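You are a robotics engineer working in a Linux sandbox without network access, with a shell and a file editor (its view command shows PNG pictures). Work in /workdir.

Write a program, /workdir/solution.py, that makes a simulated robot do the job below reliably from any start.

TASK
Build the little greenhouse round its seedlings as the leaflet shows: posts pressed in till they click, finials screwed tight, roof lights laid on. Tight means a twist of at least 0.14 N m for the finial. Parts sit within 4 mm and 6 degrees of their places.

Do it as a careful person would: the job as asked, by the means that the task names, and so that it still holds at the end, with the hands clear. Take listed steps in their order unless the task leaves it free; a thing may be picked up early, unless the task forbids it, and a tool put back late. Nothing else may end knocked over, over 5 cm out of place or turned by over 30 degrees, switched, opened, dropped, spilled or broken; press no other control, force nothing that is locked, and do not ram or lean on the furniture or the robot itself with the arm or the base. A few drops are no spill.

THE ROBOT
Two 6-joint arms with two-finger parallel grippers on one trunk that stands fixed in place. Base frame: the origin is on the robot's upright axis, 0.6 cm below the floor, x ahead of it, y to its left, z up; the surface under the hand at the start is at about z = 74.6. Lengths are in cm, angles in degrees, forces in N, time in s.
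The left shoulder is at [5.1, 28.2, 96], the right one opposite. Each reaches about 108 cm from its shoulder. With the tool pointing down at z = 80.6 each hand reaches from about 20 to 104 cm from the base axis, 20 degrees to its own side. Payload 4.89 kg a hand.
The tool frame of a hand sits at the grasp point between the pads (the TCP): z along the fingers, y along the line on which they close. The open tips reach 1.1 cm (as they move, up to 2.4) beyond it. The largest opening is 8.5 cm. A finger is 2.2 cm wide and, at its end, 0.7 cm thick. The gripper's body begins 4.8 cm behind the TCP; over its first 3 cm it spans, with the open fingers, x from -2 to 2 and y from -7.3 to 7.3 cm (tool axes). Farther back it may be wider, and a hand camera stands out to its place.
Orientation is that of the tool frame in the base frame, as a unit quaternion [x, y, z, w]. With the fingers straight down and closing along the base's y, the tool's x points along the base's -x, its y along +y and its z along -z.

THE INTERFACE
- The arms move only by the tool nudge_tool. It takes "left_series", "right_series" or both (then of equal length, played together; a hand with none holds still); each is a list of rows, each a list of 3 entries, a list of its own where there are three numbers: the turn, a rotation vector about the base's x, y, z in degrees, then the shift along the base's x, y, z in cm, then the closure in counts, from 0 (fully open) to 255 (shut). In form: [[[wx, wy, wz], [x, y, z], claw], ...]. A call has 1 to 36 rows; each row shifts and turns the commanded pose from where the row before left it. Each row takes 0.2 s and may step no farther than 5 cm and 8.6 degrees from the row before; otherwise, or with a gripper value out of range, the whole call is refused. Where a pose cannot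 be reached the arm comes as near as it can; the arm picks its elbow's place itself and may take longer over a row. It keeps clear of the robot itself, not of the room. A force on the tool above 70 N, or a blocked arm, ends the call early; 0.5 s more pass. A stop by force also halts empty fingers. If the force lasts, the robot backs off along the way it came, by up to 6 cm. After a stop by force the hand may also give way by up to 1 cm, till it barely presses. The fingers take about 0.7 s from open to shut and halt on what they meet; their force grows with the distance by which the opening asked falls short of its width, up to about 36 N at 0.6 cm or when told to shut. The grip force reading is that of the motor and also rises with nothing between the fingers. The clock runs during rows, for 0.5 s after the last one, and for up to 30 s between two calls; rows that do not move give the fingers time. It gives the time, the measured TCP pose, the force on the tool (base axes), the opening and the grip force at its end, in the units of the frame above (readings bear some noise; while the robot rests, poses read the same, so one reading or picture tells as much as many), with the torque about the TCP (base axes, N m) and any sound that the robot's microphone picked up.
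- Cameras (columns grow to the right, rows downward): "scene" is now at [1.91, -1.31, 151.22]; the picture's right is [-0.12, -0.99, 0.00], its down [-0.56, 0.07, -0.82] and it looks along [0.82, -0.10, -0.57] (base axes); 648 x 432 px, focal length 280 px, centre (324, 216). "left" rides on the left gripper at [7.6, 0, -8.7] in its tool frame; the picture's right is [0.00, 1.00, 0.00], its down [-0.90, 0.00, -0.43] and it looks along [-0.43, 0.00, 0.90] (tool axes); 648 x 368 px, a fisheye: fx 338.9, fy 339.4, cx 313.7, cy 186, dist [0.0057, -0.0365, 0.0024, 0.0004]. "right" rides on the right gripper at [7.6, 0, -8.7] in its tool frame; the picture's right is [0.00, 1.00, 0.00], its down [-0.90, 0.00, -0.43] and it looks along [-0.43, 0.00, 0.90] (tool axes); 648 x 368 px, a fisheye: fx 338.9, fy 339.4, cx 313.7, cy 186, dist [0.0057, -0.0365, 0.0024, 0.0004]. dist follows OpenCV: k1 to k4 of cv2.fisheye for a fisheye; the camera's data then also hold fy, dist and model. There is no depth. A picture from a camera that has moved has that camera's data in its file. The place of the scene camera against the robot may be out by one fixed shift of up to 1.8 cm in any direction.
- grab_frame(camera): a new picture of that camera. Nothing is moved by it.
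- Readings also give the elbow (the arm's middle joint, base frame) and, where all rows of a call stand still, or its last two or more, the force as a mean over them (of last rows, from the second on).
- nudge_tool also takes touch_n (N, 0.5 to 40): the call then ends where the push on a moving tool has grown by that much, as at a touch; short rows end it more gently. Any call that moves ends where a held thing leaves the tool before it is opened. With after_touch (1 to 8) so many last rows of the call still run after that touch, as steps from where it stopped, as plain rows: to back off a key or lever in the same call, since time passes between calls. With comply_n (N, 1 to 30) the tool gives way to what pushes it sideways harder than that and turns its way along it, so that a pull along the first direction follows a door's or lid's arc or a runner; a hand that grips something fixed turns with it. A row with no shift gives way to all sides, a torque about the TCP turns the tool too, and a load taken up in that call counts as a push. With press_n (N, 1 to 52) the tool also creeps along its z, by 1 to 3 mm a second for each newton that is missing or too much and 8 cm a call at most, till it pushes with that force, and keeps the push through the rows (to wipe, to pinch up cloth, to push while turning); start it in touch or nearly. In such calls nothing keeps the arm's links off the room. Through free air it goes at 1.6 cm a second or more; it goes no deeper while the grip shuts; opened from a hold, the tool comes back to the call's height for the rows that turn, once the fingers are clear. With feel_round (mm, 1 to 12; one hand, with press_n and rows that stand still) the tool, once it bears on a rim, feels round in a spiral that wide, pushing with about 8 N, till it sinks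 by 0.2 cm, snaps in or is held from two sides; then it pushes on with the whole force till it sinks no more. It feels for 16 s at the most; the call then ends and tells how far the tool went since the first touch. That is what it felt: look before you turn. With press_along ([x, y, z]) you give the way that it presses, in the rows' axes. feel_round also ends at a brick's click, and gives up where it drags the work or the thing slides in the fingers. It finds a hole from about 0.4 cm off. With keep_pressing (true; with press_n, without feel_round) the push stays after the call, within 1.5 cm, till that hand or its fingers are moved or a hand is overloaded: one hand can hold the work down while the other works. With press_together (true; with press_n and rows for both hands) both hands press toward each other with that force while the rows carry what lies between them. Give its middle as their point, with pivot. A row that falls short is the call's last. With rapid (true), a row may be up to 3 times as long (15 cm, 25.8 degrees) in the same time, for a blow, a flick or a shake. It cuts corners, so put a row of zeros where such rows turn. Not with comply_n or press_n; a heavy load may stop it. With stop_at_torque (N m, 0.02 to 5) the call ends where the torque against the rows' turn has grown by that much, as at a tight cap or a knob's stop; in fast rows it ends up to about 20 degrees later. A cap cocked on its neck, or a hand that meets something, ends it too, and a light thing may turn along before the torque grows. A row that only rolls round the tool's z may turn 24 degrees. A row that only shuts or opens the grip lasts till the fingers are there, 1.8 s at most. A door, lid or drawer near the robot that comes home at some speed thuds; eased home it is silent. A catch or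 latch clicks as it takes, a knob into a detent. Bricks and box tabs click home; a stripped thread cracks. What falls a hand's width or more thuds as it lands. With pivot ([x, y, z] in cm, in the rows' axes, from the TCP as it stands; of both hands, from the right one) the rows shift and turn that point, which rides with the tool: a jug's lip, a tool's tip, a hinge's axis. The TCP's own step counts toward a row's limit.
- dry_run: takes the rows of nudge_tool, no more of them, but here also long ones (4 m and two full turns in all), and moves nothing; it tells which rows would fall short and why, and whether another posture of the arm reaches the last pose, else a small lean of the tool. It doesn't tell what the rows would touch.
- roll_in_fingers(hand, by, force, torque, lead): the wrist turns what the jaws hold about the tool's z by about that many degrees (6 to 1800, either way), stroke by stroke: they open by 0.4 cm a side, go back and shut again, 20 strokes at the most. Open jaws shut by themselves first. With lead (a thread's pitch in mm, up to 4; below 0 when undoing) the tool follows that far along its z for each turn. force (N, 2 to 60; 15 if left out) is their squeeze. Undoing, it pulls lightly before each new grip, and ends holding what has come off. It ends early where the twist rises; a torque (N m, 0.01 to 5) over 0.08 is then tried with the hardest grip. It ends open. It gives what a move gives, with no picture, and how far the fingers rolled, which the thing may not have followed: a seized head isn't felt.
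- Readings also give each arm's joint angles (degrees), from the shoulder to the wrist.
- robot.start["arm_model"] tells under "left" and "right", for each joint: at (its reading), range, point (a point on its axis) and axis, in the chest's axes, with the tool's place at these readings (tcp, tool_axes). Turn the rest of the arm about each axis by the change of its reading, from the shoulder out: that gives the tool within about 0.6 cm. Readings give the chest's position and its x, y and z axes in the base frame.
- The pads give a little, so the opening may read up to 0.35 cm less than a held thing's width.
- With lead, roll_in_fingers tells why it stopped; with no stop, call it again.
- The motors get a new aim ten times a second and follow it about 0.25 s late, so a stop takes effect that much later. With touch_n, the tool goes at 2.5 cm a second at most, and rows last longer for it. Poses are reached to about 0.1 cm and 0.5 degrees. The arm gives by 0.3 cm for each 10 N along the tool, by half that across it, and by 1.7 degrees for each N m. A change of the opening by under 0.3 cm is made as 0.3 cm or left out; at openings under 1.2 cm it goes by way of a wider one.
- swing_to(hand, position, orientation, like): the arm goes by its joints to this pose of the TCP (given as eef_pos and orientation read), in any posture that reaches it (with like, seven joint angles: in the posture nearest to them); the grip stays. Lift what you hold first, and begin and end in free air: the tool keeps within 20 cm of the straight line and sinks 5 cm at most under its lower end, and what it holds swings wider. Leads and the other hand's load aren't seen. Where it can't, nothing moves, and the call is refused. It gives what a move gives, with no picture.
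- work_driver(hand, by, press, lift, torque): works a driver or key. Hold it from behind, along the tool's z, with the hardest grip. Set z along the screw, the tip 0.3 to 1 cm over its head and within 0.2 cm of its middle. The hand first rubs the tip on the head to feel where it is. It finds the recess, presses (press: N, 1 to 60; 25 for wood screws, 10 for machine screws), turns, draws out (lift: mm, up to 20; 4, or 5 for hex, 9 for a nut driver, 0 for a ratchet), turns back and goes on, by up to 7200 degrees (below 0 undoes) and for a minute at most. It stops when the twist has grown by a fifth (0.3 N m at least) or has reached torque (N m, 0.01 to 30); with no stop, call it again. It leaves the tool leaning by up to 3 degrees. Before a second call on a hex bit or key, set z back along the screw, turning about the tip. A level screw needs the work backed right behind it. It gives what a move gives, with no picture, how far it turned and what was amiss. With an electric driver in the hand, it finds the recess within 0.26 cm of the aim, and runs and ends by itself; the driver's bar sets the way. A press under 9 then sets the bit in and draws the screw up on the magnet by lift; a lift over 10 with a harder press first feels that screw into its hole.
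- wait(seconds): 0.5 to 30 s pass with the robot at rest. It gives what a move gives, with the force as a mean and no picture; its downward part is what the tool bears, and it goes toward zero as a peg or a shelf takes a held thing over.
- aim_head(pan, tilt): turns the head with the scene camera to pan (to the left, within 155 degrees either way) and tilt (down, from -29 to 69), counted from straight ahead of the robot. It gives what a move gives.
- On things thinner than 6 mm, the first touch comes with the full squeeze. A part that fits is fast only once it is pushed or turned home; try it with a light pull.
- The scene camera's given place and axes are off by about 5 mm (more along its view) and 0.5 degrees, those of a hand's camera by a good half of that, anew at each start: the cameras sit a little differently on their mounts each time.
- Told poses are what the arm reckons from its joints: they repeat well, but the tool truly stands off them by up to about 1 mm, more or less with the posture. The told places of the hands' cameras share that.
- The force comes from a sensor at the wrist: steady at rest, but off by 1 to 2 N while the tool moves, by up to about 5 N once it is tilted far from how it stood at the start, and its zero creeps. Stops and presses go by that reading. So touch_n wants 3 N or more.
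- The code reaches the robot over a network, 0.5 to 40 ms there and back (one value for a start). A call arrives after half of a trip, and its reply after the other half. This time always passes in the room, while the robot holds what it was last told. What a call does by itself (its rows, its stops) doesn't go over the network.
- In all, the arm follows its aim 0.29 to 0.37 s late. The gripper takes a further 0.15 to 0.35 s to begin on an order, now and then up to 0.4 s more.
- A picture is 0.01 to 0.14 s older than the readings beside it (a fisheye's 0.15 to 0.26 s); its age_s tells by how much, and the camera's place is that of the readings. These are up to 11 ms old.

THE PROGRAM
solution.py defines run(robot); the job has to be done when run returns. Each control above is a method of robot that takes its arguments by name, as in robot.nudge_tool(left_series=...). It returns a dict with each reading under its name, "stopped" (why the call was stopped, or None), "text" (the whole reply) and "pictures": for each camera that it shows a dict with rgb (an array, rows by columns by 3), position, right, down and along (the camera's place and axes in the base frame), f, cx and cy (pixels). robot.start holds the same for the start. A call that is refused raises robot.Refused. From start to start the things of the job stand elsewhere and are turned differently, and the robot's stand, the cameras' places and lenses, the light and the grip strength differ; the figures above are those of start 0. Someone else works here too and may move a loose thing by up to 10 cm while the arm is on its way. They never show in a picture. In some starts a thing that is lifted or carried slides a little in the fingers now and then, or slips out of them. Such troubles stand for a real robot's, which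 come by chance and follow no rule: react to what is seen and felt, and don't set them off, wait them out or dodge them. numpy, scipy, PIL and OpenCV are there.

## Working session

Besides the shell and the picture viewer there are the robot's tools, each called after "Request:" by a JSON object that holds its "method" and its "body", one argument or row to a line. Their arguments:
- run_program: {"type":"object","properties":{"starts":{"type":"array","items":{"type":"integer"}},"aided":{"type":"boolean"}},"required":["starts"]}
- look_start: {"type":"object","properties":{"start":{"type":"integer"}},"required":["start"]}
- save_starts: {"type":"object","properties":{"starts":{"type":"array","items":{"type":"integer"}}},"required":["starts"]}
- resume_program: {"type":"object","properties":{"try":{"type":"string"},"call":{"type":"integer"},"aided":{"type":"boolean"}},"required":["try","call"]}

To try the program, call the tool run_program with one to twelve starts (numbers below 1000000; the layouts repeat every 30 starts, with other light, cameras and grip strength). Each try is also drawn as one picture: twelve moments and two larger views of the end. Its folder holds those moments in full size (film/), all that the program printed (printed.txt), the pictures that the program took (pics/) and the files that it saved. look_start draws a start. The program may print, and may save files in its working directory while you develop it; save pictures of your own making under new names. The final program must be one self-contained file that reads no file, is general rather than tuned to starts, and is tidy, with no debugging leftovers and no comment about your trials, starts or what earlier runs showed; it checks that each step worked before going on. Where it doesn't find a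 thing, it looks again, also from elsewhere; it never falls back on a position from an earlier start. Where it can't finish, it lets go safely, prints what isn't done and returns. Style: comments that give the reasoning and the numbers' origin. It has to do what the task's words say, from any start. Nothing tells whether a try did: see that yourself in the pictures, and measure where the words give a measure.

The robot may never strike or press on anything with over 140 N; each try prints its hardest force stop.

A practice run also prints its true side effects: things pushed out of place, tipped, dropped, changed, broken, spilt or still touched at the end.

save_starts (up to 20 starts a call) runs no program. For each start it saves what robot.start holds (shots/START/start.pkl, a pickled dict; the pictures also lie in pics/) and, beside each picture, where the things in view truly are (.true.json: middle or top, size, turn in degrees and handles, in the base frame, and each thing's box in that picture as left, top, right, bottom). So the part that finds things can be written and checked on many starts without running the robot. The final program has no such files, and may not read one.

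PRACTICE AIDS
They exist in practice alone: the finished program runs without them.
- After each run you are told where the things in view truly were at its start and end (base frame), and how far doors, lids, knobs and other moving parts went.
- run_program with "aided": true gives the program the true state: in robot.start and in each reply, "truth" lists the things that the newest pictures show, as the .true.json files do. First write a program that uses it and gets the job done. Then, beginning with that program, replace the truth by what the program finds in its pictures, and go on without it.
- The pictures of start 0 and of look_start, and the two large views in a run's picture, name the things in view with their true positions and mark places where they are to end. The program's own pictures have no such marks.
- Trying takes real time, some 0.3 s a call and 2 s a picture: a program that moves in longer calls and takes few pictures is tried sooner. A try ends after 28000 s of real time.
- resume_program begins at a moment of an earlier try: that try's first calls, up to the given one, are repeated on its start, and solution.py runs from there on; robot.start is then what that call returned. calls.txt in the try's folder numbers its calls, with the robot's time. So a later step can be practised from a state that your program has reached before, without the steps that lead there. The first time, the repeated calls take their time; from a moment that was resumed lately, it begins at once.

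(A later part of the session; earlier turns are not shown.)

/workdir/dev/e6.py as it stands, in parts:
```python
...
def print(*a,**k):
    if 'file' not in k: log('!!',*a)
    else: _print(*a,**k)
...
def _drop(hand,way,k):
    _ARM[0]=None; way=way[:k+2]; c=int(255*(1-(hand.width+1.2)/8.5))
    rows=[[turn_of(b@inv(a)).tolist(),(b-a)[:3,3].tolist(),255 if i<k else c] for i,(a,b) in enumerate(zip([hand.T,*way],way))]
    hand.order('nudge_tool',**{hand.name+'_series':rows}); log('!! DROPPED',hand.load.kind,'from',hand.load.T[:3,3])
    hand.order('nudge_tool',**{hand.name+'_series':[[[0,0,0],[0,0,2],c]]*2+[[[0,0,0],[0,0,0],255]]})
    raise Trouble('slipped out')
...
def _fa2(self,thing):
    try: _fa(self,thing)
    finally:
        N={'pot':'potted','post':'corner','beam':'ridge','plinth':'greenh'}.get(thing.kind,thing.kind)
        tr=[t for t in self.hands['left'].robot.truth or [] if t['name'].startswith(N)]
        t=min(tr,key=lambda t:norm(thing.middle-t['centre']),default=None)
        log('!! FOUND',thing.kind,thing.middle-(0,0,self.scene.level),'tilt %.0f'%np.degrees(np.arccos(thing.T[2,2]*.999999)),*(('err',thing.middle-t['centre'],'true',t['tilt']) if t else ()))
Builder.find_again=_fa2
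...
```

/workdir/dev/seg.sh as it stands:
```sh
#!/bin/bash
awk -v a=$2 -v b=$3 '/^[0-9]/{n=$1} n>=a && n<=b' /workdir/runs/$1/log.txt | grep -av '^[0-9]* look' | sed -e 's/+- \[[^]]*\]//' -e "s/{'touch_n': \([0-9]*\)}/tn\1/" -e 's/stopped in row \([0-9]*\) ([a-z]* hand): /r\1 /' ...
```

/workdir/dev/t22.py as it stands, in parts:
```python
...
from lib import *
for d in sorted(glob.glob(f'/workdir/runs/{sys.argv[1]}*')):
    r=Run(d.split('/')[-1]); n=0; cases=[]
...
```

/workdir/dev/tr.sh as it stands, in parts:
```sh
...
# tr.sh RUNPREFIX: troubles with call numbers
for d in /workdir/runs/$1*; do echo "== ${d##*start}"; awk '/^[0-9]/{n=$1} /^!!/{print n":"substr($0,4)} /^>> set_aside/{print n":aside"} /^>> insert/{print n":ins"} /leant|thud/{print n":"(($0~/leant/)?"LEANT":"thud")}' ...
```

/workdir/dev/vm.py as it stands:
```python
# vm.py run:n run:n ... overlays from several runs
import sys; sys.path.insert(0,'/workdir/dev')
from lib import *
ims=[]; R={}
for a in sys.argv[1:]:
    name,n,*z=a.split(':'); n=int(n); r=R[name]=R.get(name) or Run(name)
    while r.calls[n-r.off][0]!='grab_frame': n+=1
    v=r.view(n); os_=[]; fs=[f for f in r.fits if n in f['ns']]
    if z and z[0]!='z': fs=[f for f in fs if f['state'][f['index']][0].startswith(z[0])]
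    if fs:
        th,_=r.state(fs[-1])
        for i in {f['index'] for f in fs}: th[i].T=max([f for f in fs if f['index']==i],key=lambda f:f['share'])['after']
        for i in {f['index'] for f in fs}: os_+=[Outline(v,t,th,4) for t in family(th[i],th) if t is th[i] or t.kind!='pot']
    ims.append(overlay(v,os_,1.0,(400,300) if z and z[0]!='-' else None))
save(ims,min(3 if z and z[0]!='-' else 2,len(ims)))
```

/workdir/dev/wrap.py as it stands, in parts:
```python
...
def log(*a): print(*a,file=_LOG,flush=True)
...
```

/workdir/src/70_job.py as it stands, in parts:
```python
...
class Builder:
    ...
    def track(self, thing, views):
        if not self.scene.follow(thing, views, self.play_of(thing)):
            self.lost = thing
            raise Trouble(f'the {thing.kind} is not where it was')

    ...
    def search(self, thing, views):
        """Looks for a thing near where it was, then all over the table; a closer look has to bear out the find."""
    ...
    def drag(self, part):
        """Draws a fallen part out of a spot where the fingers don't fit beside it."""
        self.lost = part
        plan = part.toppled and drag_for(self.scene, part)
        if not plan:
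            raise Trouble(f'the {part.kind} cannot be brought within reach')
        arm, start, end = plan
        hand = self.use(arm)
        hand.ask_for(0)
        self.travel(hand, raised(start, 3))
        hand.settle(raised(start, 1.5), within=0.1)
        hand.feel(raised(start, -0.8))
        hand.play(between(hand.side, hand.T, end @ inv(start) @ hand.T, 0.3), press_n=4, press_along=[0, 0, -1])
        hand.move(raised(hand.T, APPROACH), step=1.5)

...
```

Request:
{"method": "run_program", "body": {
  "starts": [181,183,185,188,189,193,194,196],
  "aided": true
}}

```text
start 181: the program ran to its end; ended at 1192 s after 630 calls; force stops 0; side effects: gh post2 on the floor; picture: runs/024_start181/film.png
truly, at the start (base frame, cm): greenhouse plinth middle [81.3, 4.5, 74.7], turned 79.0 degrees; potted seedling middle [74.7, -31.5, 76.6], turned 81.0 degrees; potted seedling middle [107.3, -26.4, 76.6], turned 137.0 degrees; potted seedling middle [66.3, -29.9, 76.6], turned -126.0 degrees; potted seedling middle [69.4, -21.8, 76.6], turned -159.0 degrees; potted seedling middle [78.9, -40.1, 76.6], turned 88.0 degrees; long pane middle [97.6, 33.7, 79.0], turned -84.0 degrees; short pane middle [88.6, 32.7, 79.0], turned -84.0 degrees; long pane middle [93.1, 33.2, 79.0], turned -84.0 degrees; short pane middle [84.2, 32.2, 79.0], turned -84.0 degrees; gable middle [89.1, 46.1, 76.7], turned -82.0 degrees; roof light middle [85.8, -27.7, 74.9], turned -88.0 degrees; gable middle [61.9, 9.2, 76.7], turned 10.0 degrees; roof light middle [94.5, -24.2, 74.9], turned -90.0 degrees; ridge beam middle [66.9, 0.2, 74.0], turned -88.0 degrees; corner post middle [74.1, 36.9, 80.1], turned -90.0 degrees
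truly, at the end (base frame, cm): greenhouse plinth middle [79.2, 6.6, 74.7], turned 94.0 degrees; potted seedling middle [76.8, 0.5, 77.8], turned 101.0 degrees; potted seedling middle [75.9, 12.4, 77.8], turned 128.0 degrees; potted seedling middle [82.4, 0.8, 77.8], turned -151.0 degrees; potted seedling middle [79.2, 6.6, 77.8], turned -139.0 degrees; potted seedling middle [81.5, 12.7, 77.8], turned 137.0 degrees; long pane middle [97.6, 33.7, 79.0], turned -84.0 degrees; short pane middle [88.9, 32.7, 79.0], turned -84.0 degrees; long pane middle [93.1, 33.2, 79.0], turned -84.0 degrees; short pane middle [84.2, 32.2, 79.0], turned -84.0 degrees; gable middle [89.1, 46.1, 76.7], turned -82.0 degrees; roof light middle [85.8, -27.7, 74.9], turned -88.0 degrees; gable middle [61.9, 9.2, 76.7], turned 10.0 degrees; roof light middle [94.5, -24.2, 74.9], turned -90.0 degrees; ridge beam middle [66.9, 0.2, 74.0], turned -88.0 degrees; corner post middle [86.8, 23.2, 74.4], turned 3.0 degrees

start 183: the program ran to its end; ended at 764 s after 448 calls; force stops 0; side effects: none; picture: runs/024_start183/film.png
truly, at the start (base frame, cm): greenhouse plinth middle [77.7, -15.1, 74.5], turned -83.0 degrees; potted seedling middle [94.4, -25.8, 76.4], turned 56.0 degrees; potted seedling middle [59.4, -43.3, 76.4], turned 176.0 degrees; potted seedling middle [74.2, -42.1, 76.4], turned -11.0 degrees; potted seedling middle [69.8, -33.4, 76.4], turned -52.0 degrees; potted seedling middle [68.5, -55.9, 76.4], turned 167.0 degrees; long pane middle [94.3, 14.1, 78.8], turned -85.0 degrees; short pane middle [85.3, 13.3, 78.8], turned -85.0 degrees; long pane middle [89.8, 13.7, 78.8], turned -85.0 degrees; short pane middle [80.9, 12.9, 78.8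], turned -85.0 degrees; gable middle [60.8, 14.6, 76.6], turned 6.0 degrees; roof light middle [82.6, -41.4, 74.7], turned -91.0 degrees; gable middle [67.2, 16.2, 76.6], turned -1.0 degrees; roof light middle [95.0, -45.5, 74.7], turned 87.0 degrees; ridge beam middle [63.0, -20.8, 73.8], turned 92.0 degrees; corner post middle [73.1, 19.9, 79.9], turned -89.0 degrees
truly, at the end (base frame, cm): greenhouse plinth middle [68.3, -13.0, 74.5], turned -84.0 degrees; potted seedling middle [65.0, -7.4, 77.6], turned -147.0 degrees; potted seedling middle [68.4, -13.0, 77.6], turned -148.0 degrees; potted seedling middle [71.8, -18.6, 77.6], turned -19.0 degrees; potted seedling middle [66.2, -19.2, 77.6], turned -32.0 degrees; potted seedling middle [70.4, -6.8, 77.6], turned -125.0 degrees; long pane middle [94.3, 14.1, 78.8], turned -85.0 degrees; short pane middle [85.3, 13.3, 78.8], turned -85.0 degrees; long pane middle [89.8, 13.7, 78.8], turned -85.0 degrees; short pane middle [80.9, 12.9, 78.8], turned -85.0 degrees; gable middle [60.8, 14.8, 76.6], turned 6.0 degrees; roof light middle [82.6, -41.4, 74.7], turned -91.0 degrees; gable middle [67.2, 16.2, 76.6], turned -1.0 degrees; roof light middle [95.0, -45.5, 74.7], turned 87.0 degrees; ridge beam middle [71.1, -67.9, 73.8], turned -29.0 degrees; corner post middle [61.0, -3.9, 80.5], turned -84.0 degrees

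start 185: the program ran to its end; ended at 716 s after 427 calls; force stops 0; side effects: none; picture: runs/024_start185/film.png
truly, at the start (base frame, cm): greenhouse plinth middle [78.4, -4.2, 74.4], turned -85.0 degrees; potted seedling middle [101.0, -37.9, 76.3], turned -168.0 degrees; potted seedling middle [94.6, -50.1, 76.3], turned 172.0 degrees; potted seedling middle [74.4, -32.7, 76.3], turned 115.0 degrees; potted seedling middle [74.2, -50.2, 76.3], turned -32.0 degrees; potted seedling middle [66.0, -22.6, 76.3], turned -147.0 degrees; long pane middle [94.7, 24.0, 78.7], turned -89.0 degrees; short pane middle [85.7, 23.9, 78.7], turned -89.0 degrees; long pane middle [90.2, 23.9, 78.7], turned -89.0 degrees; short pane middle [81.2, 23.9, 78.7], turned -89.0 degrees; gable middle [58.2, 33.4, 76.5], turned 8.0 degrees; roof light middle [87.6, -35.2, 74.6], turned -86.0 degrees; gable middle [66.6, 17.5, 76.5], turned -170.0 degrees; roof light middle [98.5, -17.0, 74.6], turned 91.0 degrees; ridge beam middle [63.9, -6.3, 73.7], turned -84.0 degrees; corner post middle [71.8, 33.7, 79.8], turned -85.0 degrees
truly, at the end (base frame, cm): greenhouse plinth middle [78.4, -4.2, 74.4], turned -85.0 degrees; potted seedling middle [75.0, 1.5, 77.5], turned -177.0 degrees; potted seedling middle [80.6, 2.1, 77.5], turned -137.0 degrees; potted seedling middle [76.2, -10.5, 77.5], turned 134.0 degrees; potted seedling middle [81.8, -10.0, 77.5], turned -40.0 degrees; potted seedling middle [78.4, -4.2, 77.5], turned -126.0 degrees; long pane middle [94.7, 24.0, 78.7], turned -89.0 degrees; short pane middle [85.7, 23.9, 78.7], turned -89.0 degrees; long pane middle [90.2, 23.9, 78.7], turned -89.0 degrees; short pane middle [81.4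, 23.8, 78.7], turned -89.0 degrees; gable middle [58.2, 33.4, 76.5], turned 8.0 degrees; roof light middle [87.6, -35.2, 74.6], turned -86.0 degrees; gable middle [66.6, 17.5, 76.5], turned -170.0 degrees; roof light middle [98.5, -17.0, 74.6], turned 91.0 degrees; ridge beam middle [62.4, -7.5, 73.7], turned -84.0 degrees; corner post middle [83.7, 6.2, 80.4], turned -85.0 degrees

start 188: the program ran to its end; ended at 1561 s after 938 calls; force stops 0; side effects: none; picture: runs/024_start188/film.png
truly, at the start (base frame, cm): greenhouse plinth middle [87.1, -5.8, 75.2], turned 79.0 degrees; potted seedling middle [75.3, -34.9, 77.1], turned -139.0 degrees; potted seedling middle [79.2, -25.5, 77.1], turned -68.0 degrees; potted seedling middle [77.1, -48.7, 77.1], turned 27.0 degrees; potted seedling middle [70.6, -18.0, 77.1], turned -61.0 degrees; potted seedling middle [68.1, -38.6, 77.1], turned 88.0 degrees; long pane middle [98.5, 33.0, 79.5], turned -73.0 degrees; short pane middle [89.9, 30.4, 79.5], turned -73.0 degrees; long pane middle [94.2, 31.7, 79.5], turned -73.0 degrees; short pane middle [85.6, 29.1, 79.5], turned -73.0 degrees; gable middle [62.0, 27.9, 77.3], turned -178.0 degrees; roof light middle [89.6, -34.8, 75.4], turned -94.0 degrees; gable middle [70.7, 19.0, 77.3], turned 7.0 degrees; roof light middle [111.1, -33.5, 75.4], turned -121.0 degrees; ridge beam middle [66.2, 6.0, 74.5], turned -79.0 degrees; corner post middle [74.6, 35.2, 80.6], turned -85.0 degrees
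truly, at the end (base frame, cm): greenhouse plinth middle [81.5, 2.2, 75.2], turned 94.0 degrees; potted seedling middle [83.8, 8.4, 78.3], turned -104.0 degrees; potted seedling middle [79.3, -4.1, 78.3], turned -50.0 degrees; potted seedling middle [84.9, -3.6, 78.3], turned 17.0 degrees; potted seedling middle [81.6, 2.1, 78.3], turned -56.0 degrees; potted seedling middle [78.2, 8.0, 78.3], turned 95.0 degrees; long pane middle [98.5, 33.0, 79.5], turned -73.0 degrees; short pane middle [89.9, 30.4, 79.5], turned -73.0 degrees; long pane middle [94.2, 31.7, 79.5], turned -73.0 degrees; short pane middle [85.7, 29.2, 79.5], turned -73.0 degrees; gable middle [62.0, 27.9, 77.3], turned -178.0 degrees; roof light middle [89.6, -34.8, 75.4], turned -94.0 degrees; gable middle [69.1, 42.2, 77.3], turned -85.0 degrees; roof light middle [111.1, -33.5, 75.4], turned -121.0 degrees; ridge beam middle [66.2, 6.0, 74.5], turned -79.0 degrees; corner post middle [76.0, -8.1, 81.2], turned 5.0 degrees

start 189: the program ran to its end; ended at 632 s after 369 calls; force stops 0; side effects: none; picture: runs/024_start189/film.png
truly, at the start (base frame, cm): greenhouse plinth middle [81.5, 1.9, 75.5], turned -85.0 degrees; potted seedling middle [69.4, -38.1, 77.4], turned -20.0 degrees; potted seedling middle [63.9, -11.9, 77.4], turned -10.0 degrees; potted seedling middle [83.1, -16.4, 77.4], turned 90.0 degrees; potted seedling middle [61.3, -24.6, 77.4], turned -12.0 degrees; potted seedling middle [60.6, -42.2, 77.4], turned 157.0 degrees; long pane middle [98.4, 28.8, 79.8], turned -86.0 degrees; short pane middle [89.5, 28.2, 79.8], turned -86.0 degrees; long pane middle [94.0, 28.5, 79.8], turned -86.0 degrees; short pane middle [85.0, 27.9, 79.8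], turned -86.0 degrees; gable middle [72.0, 40.1, 77.6], turned -87.0 degrees; roof light middle [78.7, -34.7, 75.7], turned -99.0 degrees; gable middle [71.4, 26.5, 77.6], turned 0.0 degrees; roof light middle [97.9, -38.6, 75.7], turned -130.0 degrees; ridge beam middle [67.1, 3.6, 74.8], turned 77.0 degrees; corner post middle [77.6, 34.0, 80.9], turned -93.0 degrees
truly, at the end (base frame, cm): greenhouse plinth middle [81.5, 1.9, 75.5], turned -85.0 degrees; potted seedling middle [78.3, 7.7, 78.6], turned -15.0 degrees; potted seedling middle [81.5, 1.9, 78.6], turned -4.0 degrees; potted seedling middle [83.8, 8.1, 78.6], turned 110.0 degrees; potted seedling middle [84.8, -3.9, 78.6], turned 8.0 degrees; potted seedling middle [79.3, -4.2, 78.6], turned -171.0 degrees; long pane middle [98.4, 28.8, 79.8], turned -86.0 degrees; short pane middle [89.5, 28.2, 79.8], turned -86.0 degrees; long pane middle [94.0, 28.5, 79.8], turned -86.0 degrees; short pane middle [85.0, 27.9, 79.8], turned -86.0 degrees; gable middle [72.0, 40.1, 77.6], turned -87.0 degrees; roof light middle [78.7, -34.7, 75.7], turned -99.0 degrees; gable middle [71.4, 26.6, 77.6], turned 0.0 degrees; roof light middle [97.9, -38.6, 75.7], turned -130.0 degrees; ridge beam middle [67.1, 3.5, 74.8], turned 77.0 degrees; corner post middle [87.0, 12.2, 81.5], turned -175.0 degrees

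start 193: the program ran to its end; ended at 696 s after 404 calls; force stops 0; side effects: none; picture: runs/024_start193/film.png
truly, at the start (base frame, cm): greenhouse plinth middle [82.8, -14.2, 75.8], turned -4.0 degrees; potted seedling middle [80.6, -33.3, 77.7], turned 127.0 degrees; potted seedling middle [66.0, -35.6, 77.7], turned -40.0 degrees; potted seedling middle [69.8, -53.1, 77.7], turned -9.0 degrees; potted seedling middle [58.3, -38.0, 77.7], turned 12.0 degrees; potted seedling middle [66.1, -44.8, 77.7], turned 132.0 degrees; long pane middle [98.7, 11.9, 80.1], turned -91.0 degrees; short pane middle [89.7, 12.2, 80.1], turned -91.0 degrees; long pane middle [94.2, 12.0, 80.1], turned -91.0 degrees; short pane middle [85.2, 12.3, 80.1], turned -91.0 degrees; gable middle [73.0, 13.9, 77.9], turned 171.0 degrees; roof light middle [77.8, -48.9, 76.0], turned 83.0 degrees; gable middle [87.1, 28.0, 77.9], turned 94.0 degrees; roof light middle [95.0, -49.7, 76.0], turned 27.0 degrees; ridge beam middle [61.4, -13.5, 75.1], turned -100.0 degrees; corner post middle [78.4, 15.7, 81.2], turned -95.0 degrees
truly, at the end (base frame, cm): greenhouse plinth middle [77.8, -16.4, 75.8], turned -22.0 degrees; potted seedling middle [84.5, -16.1, 78.9], turned 124.0 degrees; potted seedling middle [71.1, -16.9, 78.9], turned -10.0 degrees; potted seedling middle [73.2, -11.7, 78.9], turned -16.0 degrees; potted seedling middle [82.4, -21.3, 78.9], turned -56.0 degrees; potted seedling middle [77.8, -16.5, 78.9], turned 147.0 degrees; long pane middle [98.7, 11.9, 80.1], turned -91.0 degrees; short pane middle [89.7, 12.2, 80.1], turned -91.0 degrees; long pane middle [94.2, 12.0, 80.1], turned -91.0 degrees; short pane middle [85.2,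 12.3, 80.1], turned -91.0 degrees; gable middle [73.1, 13.9, 77.9], turned 170.0 degrees; roof light middle [77.8, -48.9, 76.0], turned 83.0 degrees; gable middle [87.1, 28.0, 77.9], turned 94.0 degrees; roof light middle [95.0, -49.7, 76.0], turned 27.0 degrees; ridge beam middle [61.4, -13.5, 75.1], turned -100.0 degrees; corner post middle [75.6, 9.0, 77.2], turned -35.0 degrees

start 194: the program ran to its end; ended at 820 s after 476 calls; force stops 0; side effects: none; picture: runs/024_start194/film.png
truly, at the start (base frame, cm): greenhouse plinth middle [80.1, 5.1, 74.5], turned 110.0 degrees; potted seedling middle [74.6, -14.6, 76.4], turned -178.0 degrees; potted seedling middle [68.7, -19.7, 76.4], turned 10.0 degrees; potted seedling middle [68.0, -28.6, 76.4], turned -15.0 degrees; potted seedling middle [67.6, -43.2, 76.4], turned 177.0 degrees; potted seedling middle [92.8, -14.4, 76.4], turned -93.0 degrees; long pane middle [95.4, 33.1, 78.8], turned -88.0 degrees; short pane middle [86.4, 32.7, 78.8], turned -88.0 degrees; long pane middle [90.9, 32.9, 78.8], turned -88.0 degrees; short pane middle [81.9, 32.5, 78.8], turned -88.0 degrees; gable middle [60.8, 42.0, 76.6], turned -1.0 degrees; roof light middle [83.6, -23.6, 74.7], turned -82.0 degrees; gable middle [65.7, 30.9, 76.6], turned 7.0 degrees; roof light middle [95.3, -29.6, 74.7], turned 92.0 degrees; ridge beam middle [63.6, 4.6, 73.8], turned -78.0 degrees; corner post middle [74.9, 40.1, 79.9], turned -87.0 degrees
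truly, at the end (base frame, cm): greenhouse plinth middle [80.0, 5.1, 74.5], turned 111.0 degrees; potted seedling middle [84.8, 0.5, 77.6], turned -173.0 degrees; potted seedling middle [80.1, 5.2, 77.6], turned -13.0 degrees; potted seedling middle [79.6, -1.5, 77.6], turned 21.0 degrees; potted seedling middle [75.3, 9.8, 77.6], turned -153.0 degrees; potted seedling middle [80.5, 11.7, 77.6], turned -58.0 degrees; long pane middle [95.6, 33.0, 78.8], turned -86.0 degrees; short pane middle [86.8, 32.5, 78.8], turned -87.0 degrees; long pane middle [91.1, 32.7, 78.8], turned -86.0 degrees; short pane middle [82.3, 32.3, 78.8], turned -87.0 degrees; gable middle [60.8, 42.0, 76.6], turned -1.0 degrees; roof light middle [83.6, -23.6, 74.7], turned -82.0 degrees; gable middle [65.7, 30.9, 76.6], turned 7.0 degrees; roof light middle [95.3, -29.6, 74.7], turned 92.0 degrees; ridge beam middle [63.6, 4.6, 73.8], turned -78.0 degrees; corner post middle [89.4, -1.8, 80.5], turned -70.0 degrees

start 196: the program ran to its end; ended at 561 s after 317 calls; force stops 0; side effects: none; picture: runs/024_start196/film.png
truly, at the start (base frame, cm): greenhouse plinth middle [80.6, 12.5, 74.9], turned -82.0 degrees; potted seedling middle [97.6, 4.3, 76.8], turned 14.0 degrees; potted seedling middle [76.0, -10.0, 76.8], turned 147.0 degrees; potted seedling middle [69.7, -23.4, 76.8], turned -24.0 degrees; potted seedling middle [82.3, -39.8, 76.8], turned 68.0 degrees; potted seedling middle [66.8, -12.9, 76.8], turned -50.0 degrees; long pane middle [94.6, 36.2, 79.2], turned -88.0 degrees; short pane middle [85.6, 35.8, 79.2], turned -88.0 degrees; long pane middle [90.1, 36.0, 79.2], turned -88.0 degrees; short pane middle [81.1, 35.6, 79.2], turned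 -88.0 degrees; gable middle [61.9, 41.3, 76.9], turned 9.0 degrees; roof light middle [87.4, -19.4, 75.1], turned -87.0 degrees; gable middle [66.9, 37.2, 76.9], turned 6.0 degrees; roof light middle [106.0, -16.3, 75.1], turned -167.0 degrees; ridge beam middle [63.3, 9.9, 74.2], turned 86.0 degrees; corner post middle [71.0, 45.0, 80.3], turned -79.0 degrees
truly, at the end (base frame, cm): greenhouse plinth middle [80.5, 12.5, 74.9], turned -82.0 degrees; potted seedling middle [76.8, 18.0, 78.0], turned 23.0 degrees; potted seedling middle [84.2, 6.8, 78.0], turned 156.0 degrees; potted seedling middle [78.6, 6.1, 78.0], turned -121.0 degrees; potted seedling middle [82.4, 18.7, 78.0], turned 121.0 degrees; potted seedling middle [80.6, 12.4, 78.0], turned -26.0 degrees; long pane middle [94.6, 36.2, 79.2], turned -88.0 degrees; short pane middle [85.6, 35.8, 79.2], turned -88.0 degrees; long pane middle [90.1, 36.0, 79.2], turned -88.0 degrees; short pane middle [81.1, 35.6, 79.2], turned -88.0 degrees; gable middle [61.9, 41.3, 76.9], turned 9.0 degrees; roof light middle [87.4, -19.4, 75.1], turned -87.0 degrees; gable middle [66.9, 37.2, 76.9], turned 6.0 degrees; roof light middle [106.0, -16.3, 75.1], turned -167.0 degrees; ridge beam middle [63.3, 9.9, 74.2], turned 86.0 degrees; corner post middle [75.7, 1.9, 80.9], turned -172.0 degrees
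```

```bash
cd /workdir && cat dev/tr.sh; cat > dev/tq.py <<'E'
# tq.py RUNPREFIX: one line per drop
import sys,glob,re
for d in sorted(glob.glob(f'/workdir/runs/{sys.argv[1]}*')):
    n=0; out=[]; seen={}
    def add(k,t='',most=1):
        seen[k]=seen.get(k,0)+1
        if seen[k]<=most: out.append(f'{n}:{k}{t}|')
    for l in open(d+'/log.txt'):
        l=l.strip()
        if l[:1].isdigit():
            n=int(l.split()[0])
            if 'out of reach' in l: add('SHORT')
        if l.startswith('!! DROPPED'): seen={}; out.append('\n'+d[-3:]+' '); add('DROP')
        elif not out: continue
        elif l.startswith('!! FOUND') and 'plinth' not in l:
            m=re.search(r'\[(.*?)\] tilt (\d+)',l); add('F',' (%.0f,%.0f,%.1f)/%s'%(*map(float,m[1].split()),m[2]),3)
        elif l.startswith('>> drag'): add('drag','',2)
        elif l.startswith('>> put_down'): add('put','',3)
        elif l.startswith('>> insert'): add('ins')
        elif l.startswith('!!'): add(re.sub(r'the |; trying again|; giving up','',l[3:]).replace('cannot be brought within reach','NOREACH').replace('is not where it was','gone')[:40])
    print(''.join(out),end='')
E
python dev/tq.py 024
```

```text
#!/bin/bash
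# tr.sh RUNPREFIX: troubles with call numbers
for d in /workdir/runs/$1*; do echo "== ${d##*start}"; awk '/^[0-9]/{n=$1} /^!!/{print n":"substr($0,4)} /^>> set_aside/{print n":aside"} /^>> insert/{print n":ins"} /leant|thud/{print n":"(($0~/leant/)?"LEANT":"thud")}' $d/log.txt | sed -e 's/; trying again//' -e 's/the //g' -e 's/  */ /g' -e 's/\[ /[/g' -e '/slipped out$/{/has/!d}' -e 's/DROPPED \(.*\) from.*/DROP \1/' -e 's/\([0-9]\.[0-9]\)[0-9]/\1/g' | tr '\n' '|'; echo; done

181 161:DROP|162:slipped out|177:F (86,22,0.9)/90|177:drag|194:F (84,23,0.9)/90|194:drag|205:F (84,22,0.8)/91|233:post cannot be brought to its place|292:post gone|314:arm meets something on its way to post|383:SKIPPED post 1|391:ins|
181 392:DROP|393:slipped out|408:F (76,19,2.9)/76|416:put|428:F (66,37,0.8)/90|437:put|449:F (64,36,0.9)/90|459:ins|
181 483:DROP|484:slipped out|499:F (74,15,8.3)/1|508:ins|
181 509:DROP|510:slipped out|537:F (66,23,4.8)/0|537:a post is not seen|561:F (66,23,4.8)/0|585:F (66,23,4.8)/0|609:SKIPPED post 1|617:ins|629:The greenhouse is built.|
183 166:DROP|167:slipped out|182:F (75,-9,3.1)/90|190:put|202:F (83,-5,0.9)/91|210:ins|
183 230:DROP|231:slipped out|246:F (58,-15,0.9)/90|254:put|266:F (71,-36,0.8)/91|274:put|286:F (68,-42,0.9)/91|294:ins|
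183 315:DROP|316:slipped out|326:F (73,15,6.5)/0|335:ins|
183 359:DROP|360:slipped out|377:F (64,6,0.9)/90|386:put|387:post has slipped out|404:F (67,-1,2.7)/113|412:put|424:F (83,-7,0.9)/90|432:ins|447:The greenhouse is built.|
185 157:DROP|158:slipped out|173:F (86,-5,3.1)/92|181:put|193:F (70,-30,0.8)/91|202:put|214:F (71,-32,0.8)/91|222:put|262:ins|
185 284:DROP|285:slipped out|300:F (73,22,7.6)/0|308:ins|
185 332:DROP|333:slipped out|348:F (80,22,5.9)/15|
185 358:DROP|359:slipped out|368:F (72,33,6.5)/0|376:ins|400:put|426:The greenhouse is built.|
188 198:DROP|199:slipped out|215:F (86,19,0.9)/90|224:put|237:F (69,-16,0.8)/91|247:post has slipped out|256:F (70,-16,0.8)/91|264:put|286:put|341:post cannot be brought to its place|442:ins|
188 464:DROP|465:slipped out|486:F (79,21,6.0)/0|495:ins|
188 496:DROP|497:slipped out|512:F (82,21,0.9)/90|520:put|533:F (66,-17,0.8)/91|541:put|553:F (69,-18,0.7)/91|562:put|594:post cannot be brought to its place|862:SKIPPED post 1|872:ins|
188 873:DROP|874:slipped out|889:F (67,27,0.9)/90|897:ins|937:The greenhouse is built.|
189 164:DROP|165:slipped out|175:F (77,19,6.5)/1|183:ins|
189 184:DROP|185:slipped out|194:F (78,34,6.5)/2|202:ins|
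189 247:DROP|248:slipped out|263:F (70,14,1.9)/92|273:ins|
189 296:DROP|297:slipped out|306:F (74,11,4.8)/0|308:post gone|314:F (74,11,4.8)/0|322:F (74,11,4.8)/0|356:ins|368:The greenhouse is built.|
193 144:DROP|145:slipped out|166:F (79,-5,6.0)/0|
193 175:DROP|176:slipped out|186:F (78,6,6.5)/0|195:ins|
193 236:DROP|237:slipped out|253:F (65,4,0.9)/90|262:ins|
193 284:DROP|285:slipped out|319:F (67,-19,6.5)/0|327:ins|329:post has slid in fingers|330:put|346:put|363:put|397:Not finished, since post has slid in fin|
194 146:DROP|147:slipped out|162:F (85,47,0.9)/90|170:put|182:F (73,48,0.9)/92|190:ins|
194 214:DROP|215:slipped out|224:F (75,29,4.8)/0|
194 233:DROP|234:slipped out|243:F (76,26,6.5)/7|252:ins|
194 274:DROP|275:slipped out|314:F (78,39,0.9)/90|314:drag|325:F (78,37,1.1)/91|325:drag|336:F (78,38,1.1)/92|370:post cannot be brought to its place|385:put|405:ins|422:post gone|443:put|475:The greenhouse is built.|
196 133:DROP|134:slipped out|149:F (79,24,3.4)/59|157:put|170:F (73,-13,0.8)/90|178:ins|
196 203:DROP|204:slipped out|213:F (71,45,6.5)/0|
196 224:DROP|225:slipped out|234:F (73,35,6.5)/1|
196 244:DROP|245:slipped out|254:F (72,40,6.5)/0|262:ins|316:The greenhouse is built.|
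```

```bash
cd /workdir && dev/seg.sh 024_start181 178 183 150 | grep -v "^ fit\|^seek\|^fallen"; dev/seg.sh 024_start181 195 199 150 | grep -v "^ fit\|^seek\|^fallen"; dev/seg.sh 024_start194 315 319 150 | grep -v "^ fit\|^seek\|^fallen"; dev/seg.sh 024_start193 284 328 120 | grep -v "^ fit.*post" | cut -c1-100 | awk '/^seek|^fallen/{c++; if(c>3) next} !/^seek|^fallen/{c=0} {print}'; python dev/vm.py 024_start181:173 024_start181:190 024_start194:310 024_start194:321 024_start193:290 024_start193:315
```

```text
178 l 13 [-3.18 12.1 -13.46] 255 p [85.72 22.0 80.55] F [0.4 -0.4 -0.1] w 0.0
179 l 1 [0. -0.1 -1.52] 255 p [85.78 21.86 78.97] F [0.1 -1.0 0.6] w 0.0
180 l 15 [-0.06 0.04 -2.24] 255 tn4 p [85.77 21.86 77.67] F [0.0 -0.1 1.4] w 0.0 r12 TOUCH
181 l 9 [-2.17 1.25 0. ] 255 {'press_n': 4 'press_along': [0 0 -1]} p [83.64 23.01 77.67] F [2.0 -2.3 3.9] w 0.0
182 l 4 [0. 0. 4.5] 255 p [83.6 23.11 81.99] F [-0.1 -0.6 -0.2] w 0.0
>> find_again post[81.02 20.91 74.39]
183 l 12 [-0.74 -1.21 25.58] 0 p [82.85 21.97 107.55] F [1.0 0.0 -0.9] w 8.5
195 l 15 [-3.49 12.07 -13.49] 255 p [83.75 23.22 80.51] F [0.2 0.2 -0.6] w 0.0
196 l 1 [-0.08 -0.07 -1.48] 255 p [83.6 23.08 79.04] F [0.2 -0.4 -0.1] w 0.0
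197 l 16 [0.07 0.07 -2.31] 255 tn4 p [83.59 23.2 77.68] F [0.2 0.0 1.9] w 0.0 r12 TOUCH
198 l 9 [2.41 -0.65 0. ] 255 {'press_n': 4 'press_along': [0 0 -1]} p [86.01 22.53 77.67] F [-2.7 1.2 5.0] w 0.0
199 l 4 [0. 0. 4.5] 255 p [86.06 22.52 82.0] F [0.5 -1.3 -0.2] w 0.0
>> find_again post[78.98 22.14 74.39]
315 l 9 [-4.9 12.1 -13.36] 255 p [78.39 38.55 80.34] F [0.1 -0.1 0.0] w 0.0
316 l 1 [-0.02 0.02 -1.48] 255 p [78.38 38.55 78.87] F [0.0 -0.3 -0.2] w 0.0
317 l 16 [-0.01 0.02 -2.31] 255 tn4 p [78.4 38.55 78.01] F [-0.2 -0.4 0.7] w 0.0 r10 TOUCH
318 l 17 [0. -5. 0.] 255 {'press_n': 4 'press_along': [0 0 -1]} p [78.39 33.79 77.91] F [0.1 3.1 4.2] w 0.0
319 l 4 [0. 0. 4.5] 255 p [78.35 33.61 82.25] F [0.4 -0.5 -0.4] w 0.0
>> find_again post[78.68 33.78 74.07]
284 l 3 [0. 0. -0.5] 164 p [78.46 15.71 89.66] F [-0.1 0.3 0.0] w 3.0
!! DROPPED post from [78.52 15.73 80.3 ]
285 l 3 [0 0 4] 255 p [78.43 15.7 93.65] F [-0.1 0.5 -0.9] w 0.0
!! slipped out; trying again
286 wait r 0 {'seconds': 0.5} p [37.94 -32.04 105.96] F [0.4 0.2 -0.2] w 2.8
>> let_go 
287 l 1 [0. 0. 0.] 225 p [78.43 15.7 93.65] F [-0.1 0.7 -0.7] w 1.0
288 l 4 [0. 0. 4.5] 225 p [78.44 15.68 98.11] F [-0.1 0.3 -0.4] w 1.0
>> find_again post[78.49 15.65 76.26]
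289 l 7 [-2.83 -0.02 10.53] 0 p [75.59 15.65 108.66] F [0.6 0.5 -0.4] w 8.52
291 l 8 [-8.78 12.01 -0.02] 0 p [66.81 27.67 108.65] F [0.1 0.1 -0.2] w 8.52
293 l 11 [12.44 -24.01 -0.39] 0 p [79.19 3.72 108.24] F [-0.5 0.6 -0.2] w 8.52
 fit 290 short pane [0.05 -0.03 0. -0.27 -0.65 0.32] 0.95/0.92 of 339
 fit 290 short pane [0.21 0. 0. -0.03 -1.39 0.05] 0.96/0.94 of 307
 fit 290 long pane [-0.04 -0.16 0. -0.22 0.02 -0.02] 0.87/0.86 of 369
 fit 290 gable [-0.01 -0.09 0. 0. 0. -0.96] 0.84/0.73 of 374
 fit 290 gable [-0.16 -0.03 0. 0. 0. 0.06] 0.82/0.78 of 415
seek post rack 0.55000556 0.19243069979892455
seek post rack 0.53666997 0.19378130342652816
seek post rack 0.524628 0.2126923071335262
295 l 18 [-41.19 28.28 -2.24] 0 p [37.98 32.02 105.98] F [0.1 0.2 -0.6] w 8.52
296 r 16 [30.53 -30.34 2.7 ] 0 p [68.51 -62.35 108.69] F [-0.1 -0.6 -0.2] w 8.52
298 r 9 [19.11 0.06 -1.95] 0 p [87.6 -62.24 106.69] F [0.9 -0.2 0.5] w 8.52
300 r 11 [4.22 25.98 0.93] 0 p [91.87 -36.27 107.68] F [0.6 -1.1 0.4] w 8.52
302 r 9 [-18.04 2.52 0.96] 0 p [73.76 -33.8 108.6] F [0.2 -0.1 0.0] w 8.52
304 r 14 [-35.76 1.8 -2.6 ] 0 p [38.01 -32.06 105.99] F [0.0 0.3 0.0] w 8.52
305 l 17 [38.04 -25.78 2.66] 0 p [76.07 6.25 108.68] F [0.1 0.4 -0.3] w 8.52
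307 l 7 [12.33 -2.52 -3.07] 0 p [88.37 3.8 105.56] F [-0.3 0.0 -1.6] w 8.52
309 l 14 [-13.06 -31.9 -6.73] 0 p [75.26 -28.16 98.9] F [0.0 1.5 -3.0] w 8.52
311 l 8 [-12.08 2.36 6.71] 0 p [63.2 -25.74 105.56] F [-0.2 0.8 -1.2] w 8.52
seek post rack 0.6827636 0.5338805720579929
seek post rack 0.6595436 0.23360607723850974
seek post rack 0.635937 0.26981234873299426
313 l 22 [-25.2 57.74 0.44] 0 p [37.88 31.91 105.96] F [0.3 -0.7 0.2] w 8.52
314 r 11 [25.06 6.55 -6.78] 0 p [63.06 -25.48 99.19] F [0.1 0.0 -0.1] w 8.52
316 r 7 [-6.84 11.97 0.02] 0 p [56.29 -13.54 99.22] F [0.6 -0.4 0.1] w 8.52
318 r 11 [11.93 -23.97 -0.01] 0 p [68.18 -37.54 99.16] F [0.4 -0.1 0.3] w 8.52
seek post rack 0.64365625 0.8263466210521739
seek post rack 0.28307468 0.06579083715019574
!! FOUND post [67.05 -18.96 6.5 ] tilt 0 err [-8.55 -27.96 3.86] true 90
>> install post [9.8 -6.3 2.4]|0
>> grasp post[67.07 -18.98 76.26] right tilt 0 cost 1.0
320 r 9 [-1.15 18.61 -5.46] 159 p [67.0 -18.92 93.76] F [0.3 0.2 0.1] w 3.24
322 r 3 [0.03 0.01 -3.56] 159 p [67.06 -18.91 90.2] F [0.2 0.3 0.1] w 3.24
324 r 2 [-0.04 -0.01 0. ] 159 p [67.06 -18.92 90.18] F [0.2 -0.3 0.5] w 3.24
325 r 12 [-0.04 -0.01 -4.48] 159 tn4 p [67.05 -18.89 85.76] F [-0.2 0.1 0.1] w 3.24
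326 r 1 [0. 0. 0.] 255 p [67.06 -18.9 85.78] F [0.4 -0.6 0.4] w 1.88
327 r 5 [0.03 -0.02 4.5 ] 255 p [67.0 -19.01 90.19] F [-0.2 -0.3 -6.1] w 1.8
>> insert [9.8 -6.3 2.4]|0
328 r 13 [4.25 11.95 0.58] 255 p [71.21 -6.95 90.87] F [-1.4 1.0 -2.1] w 1.8
```

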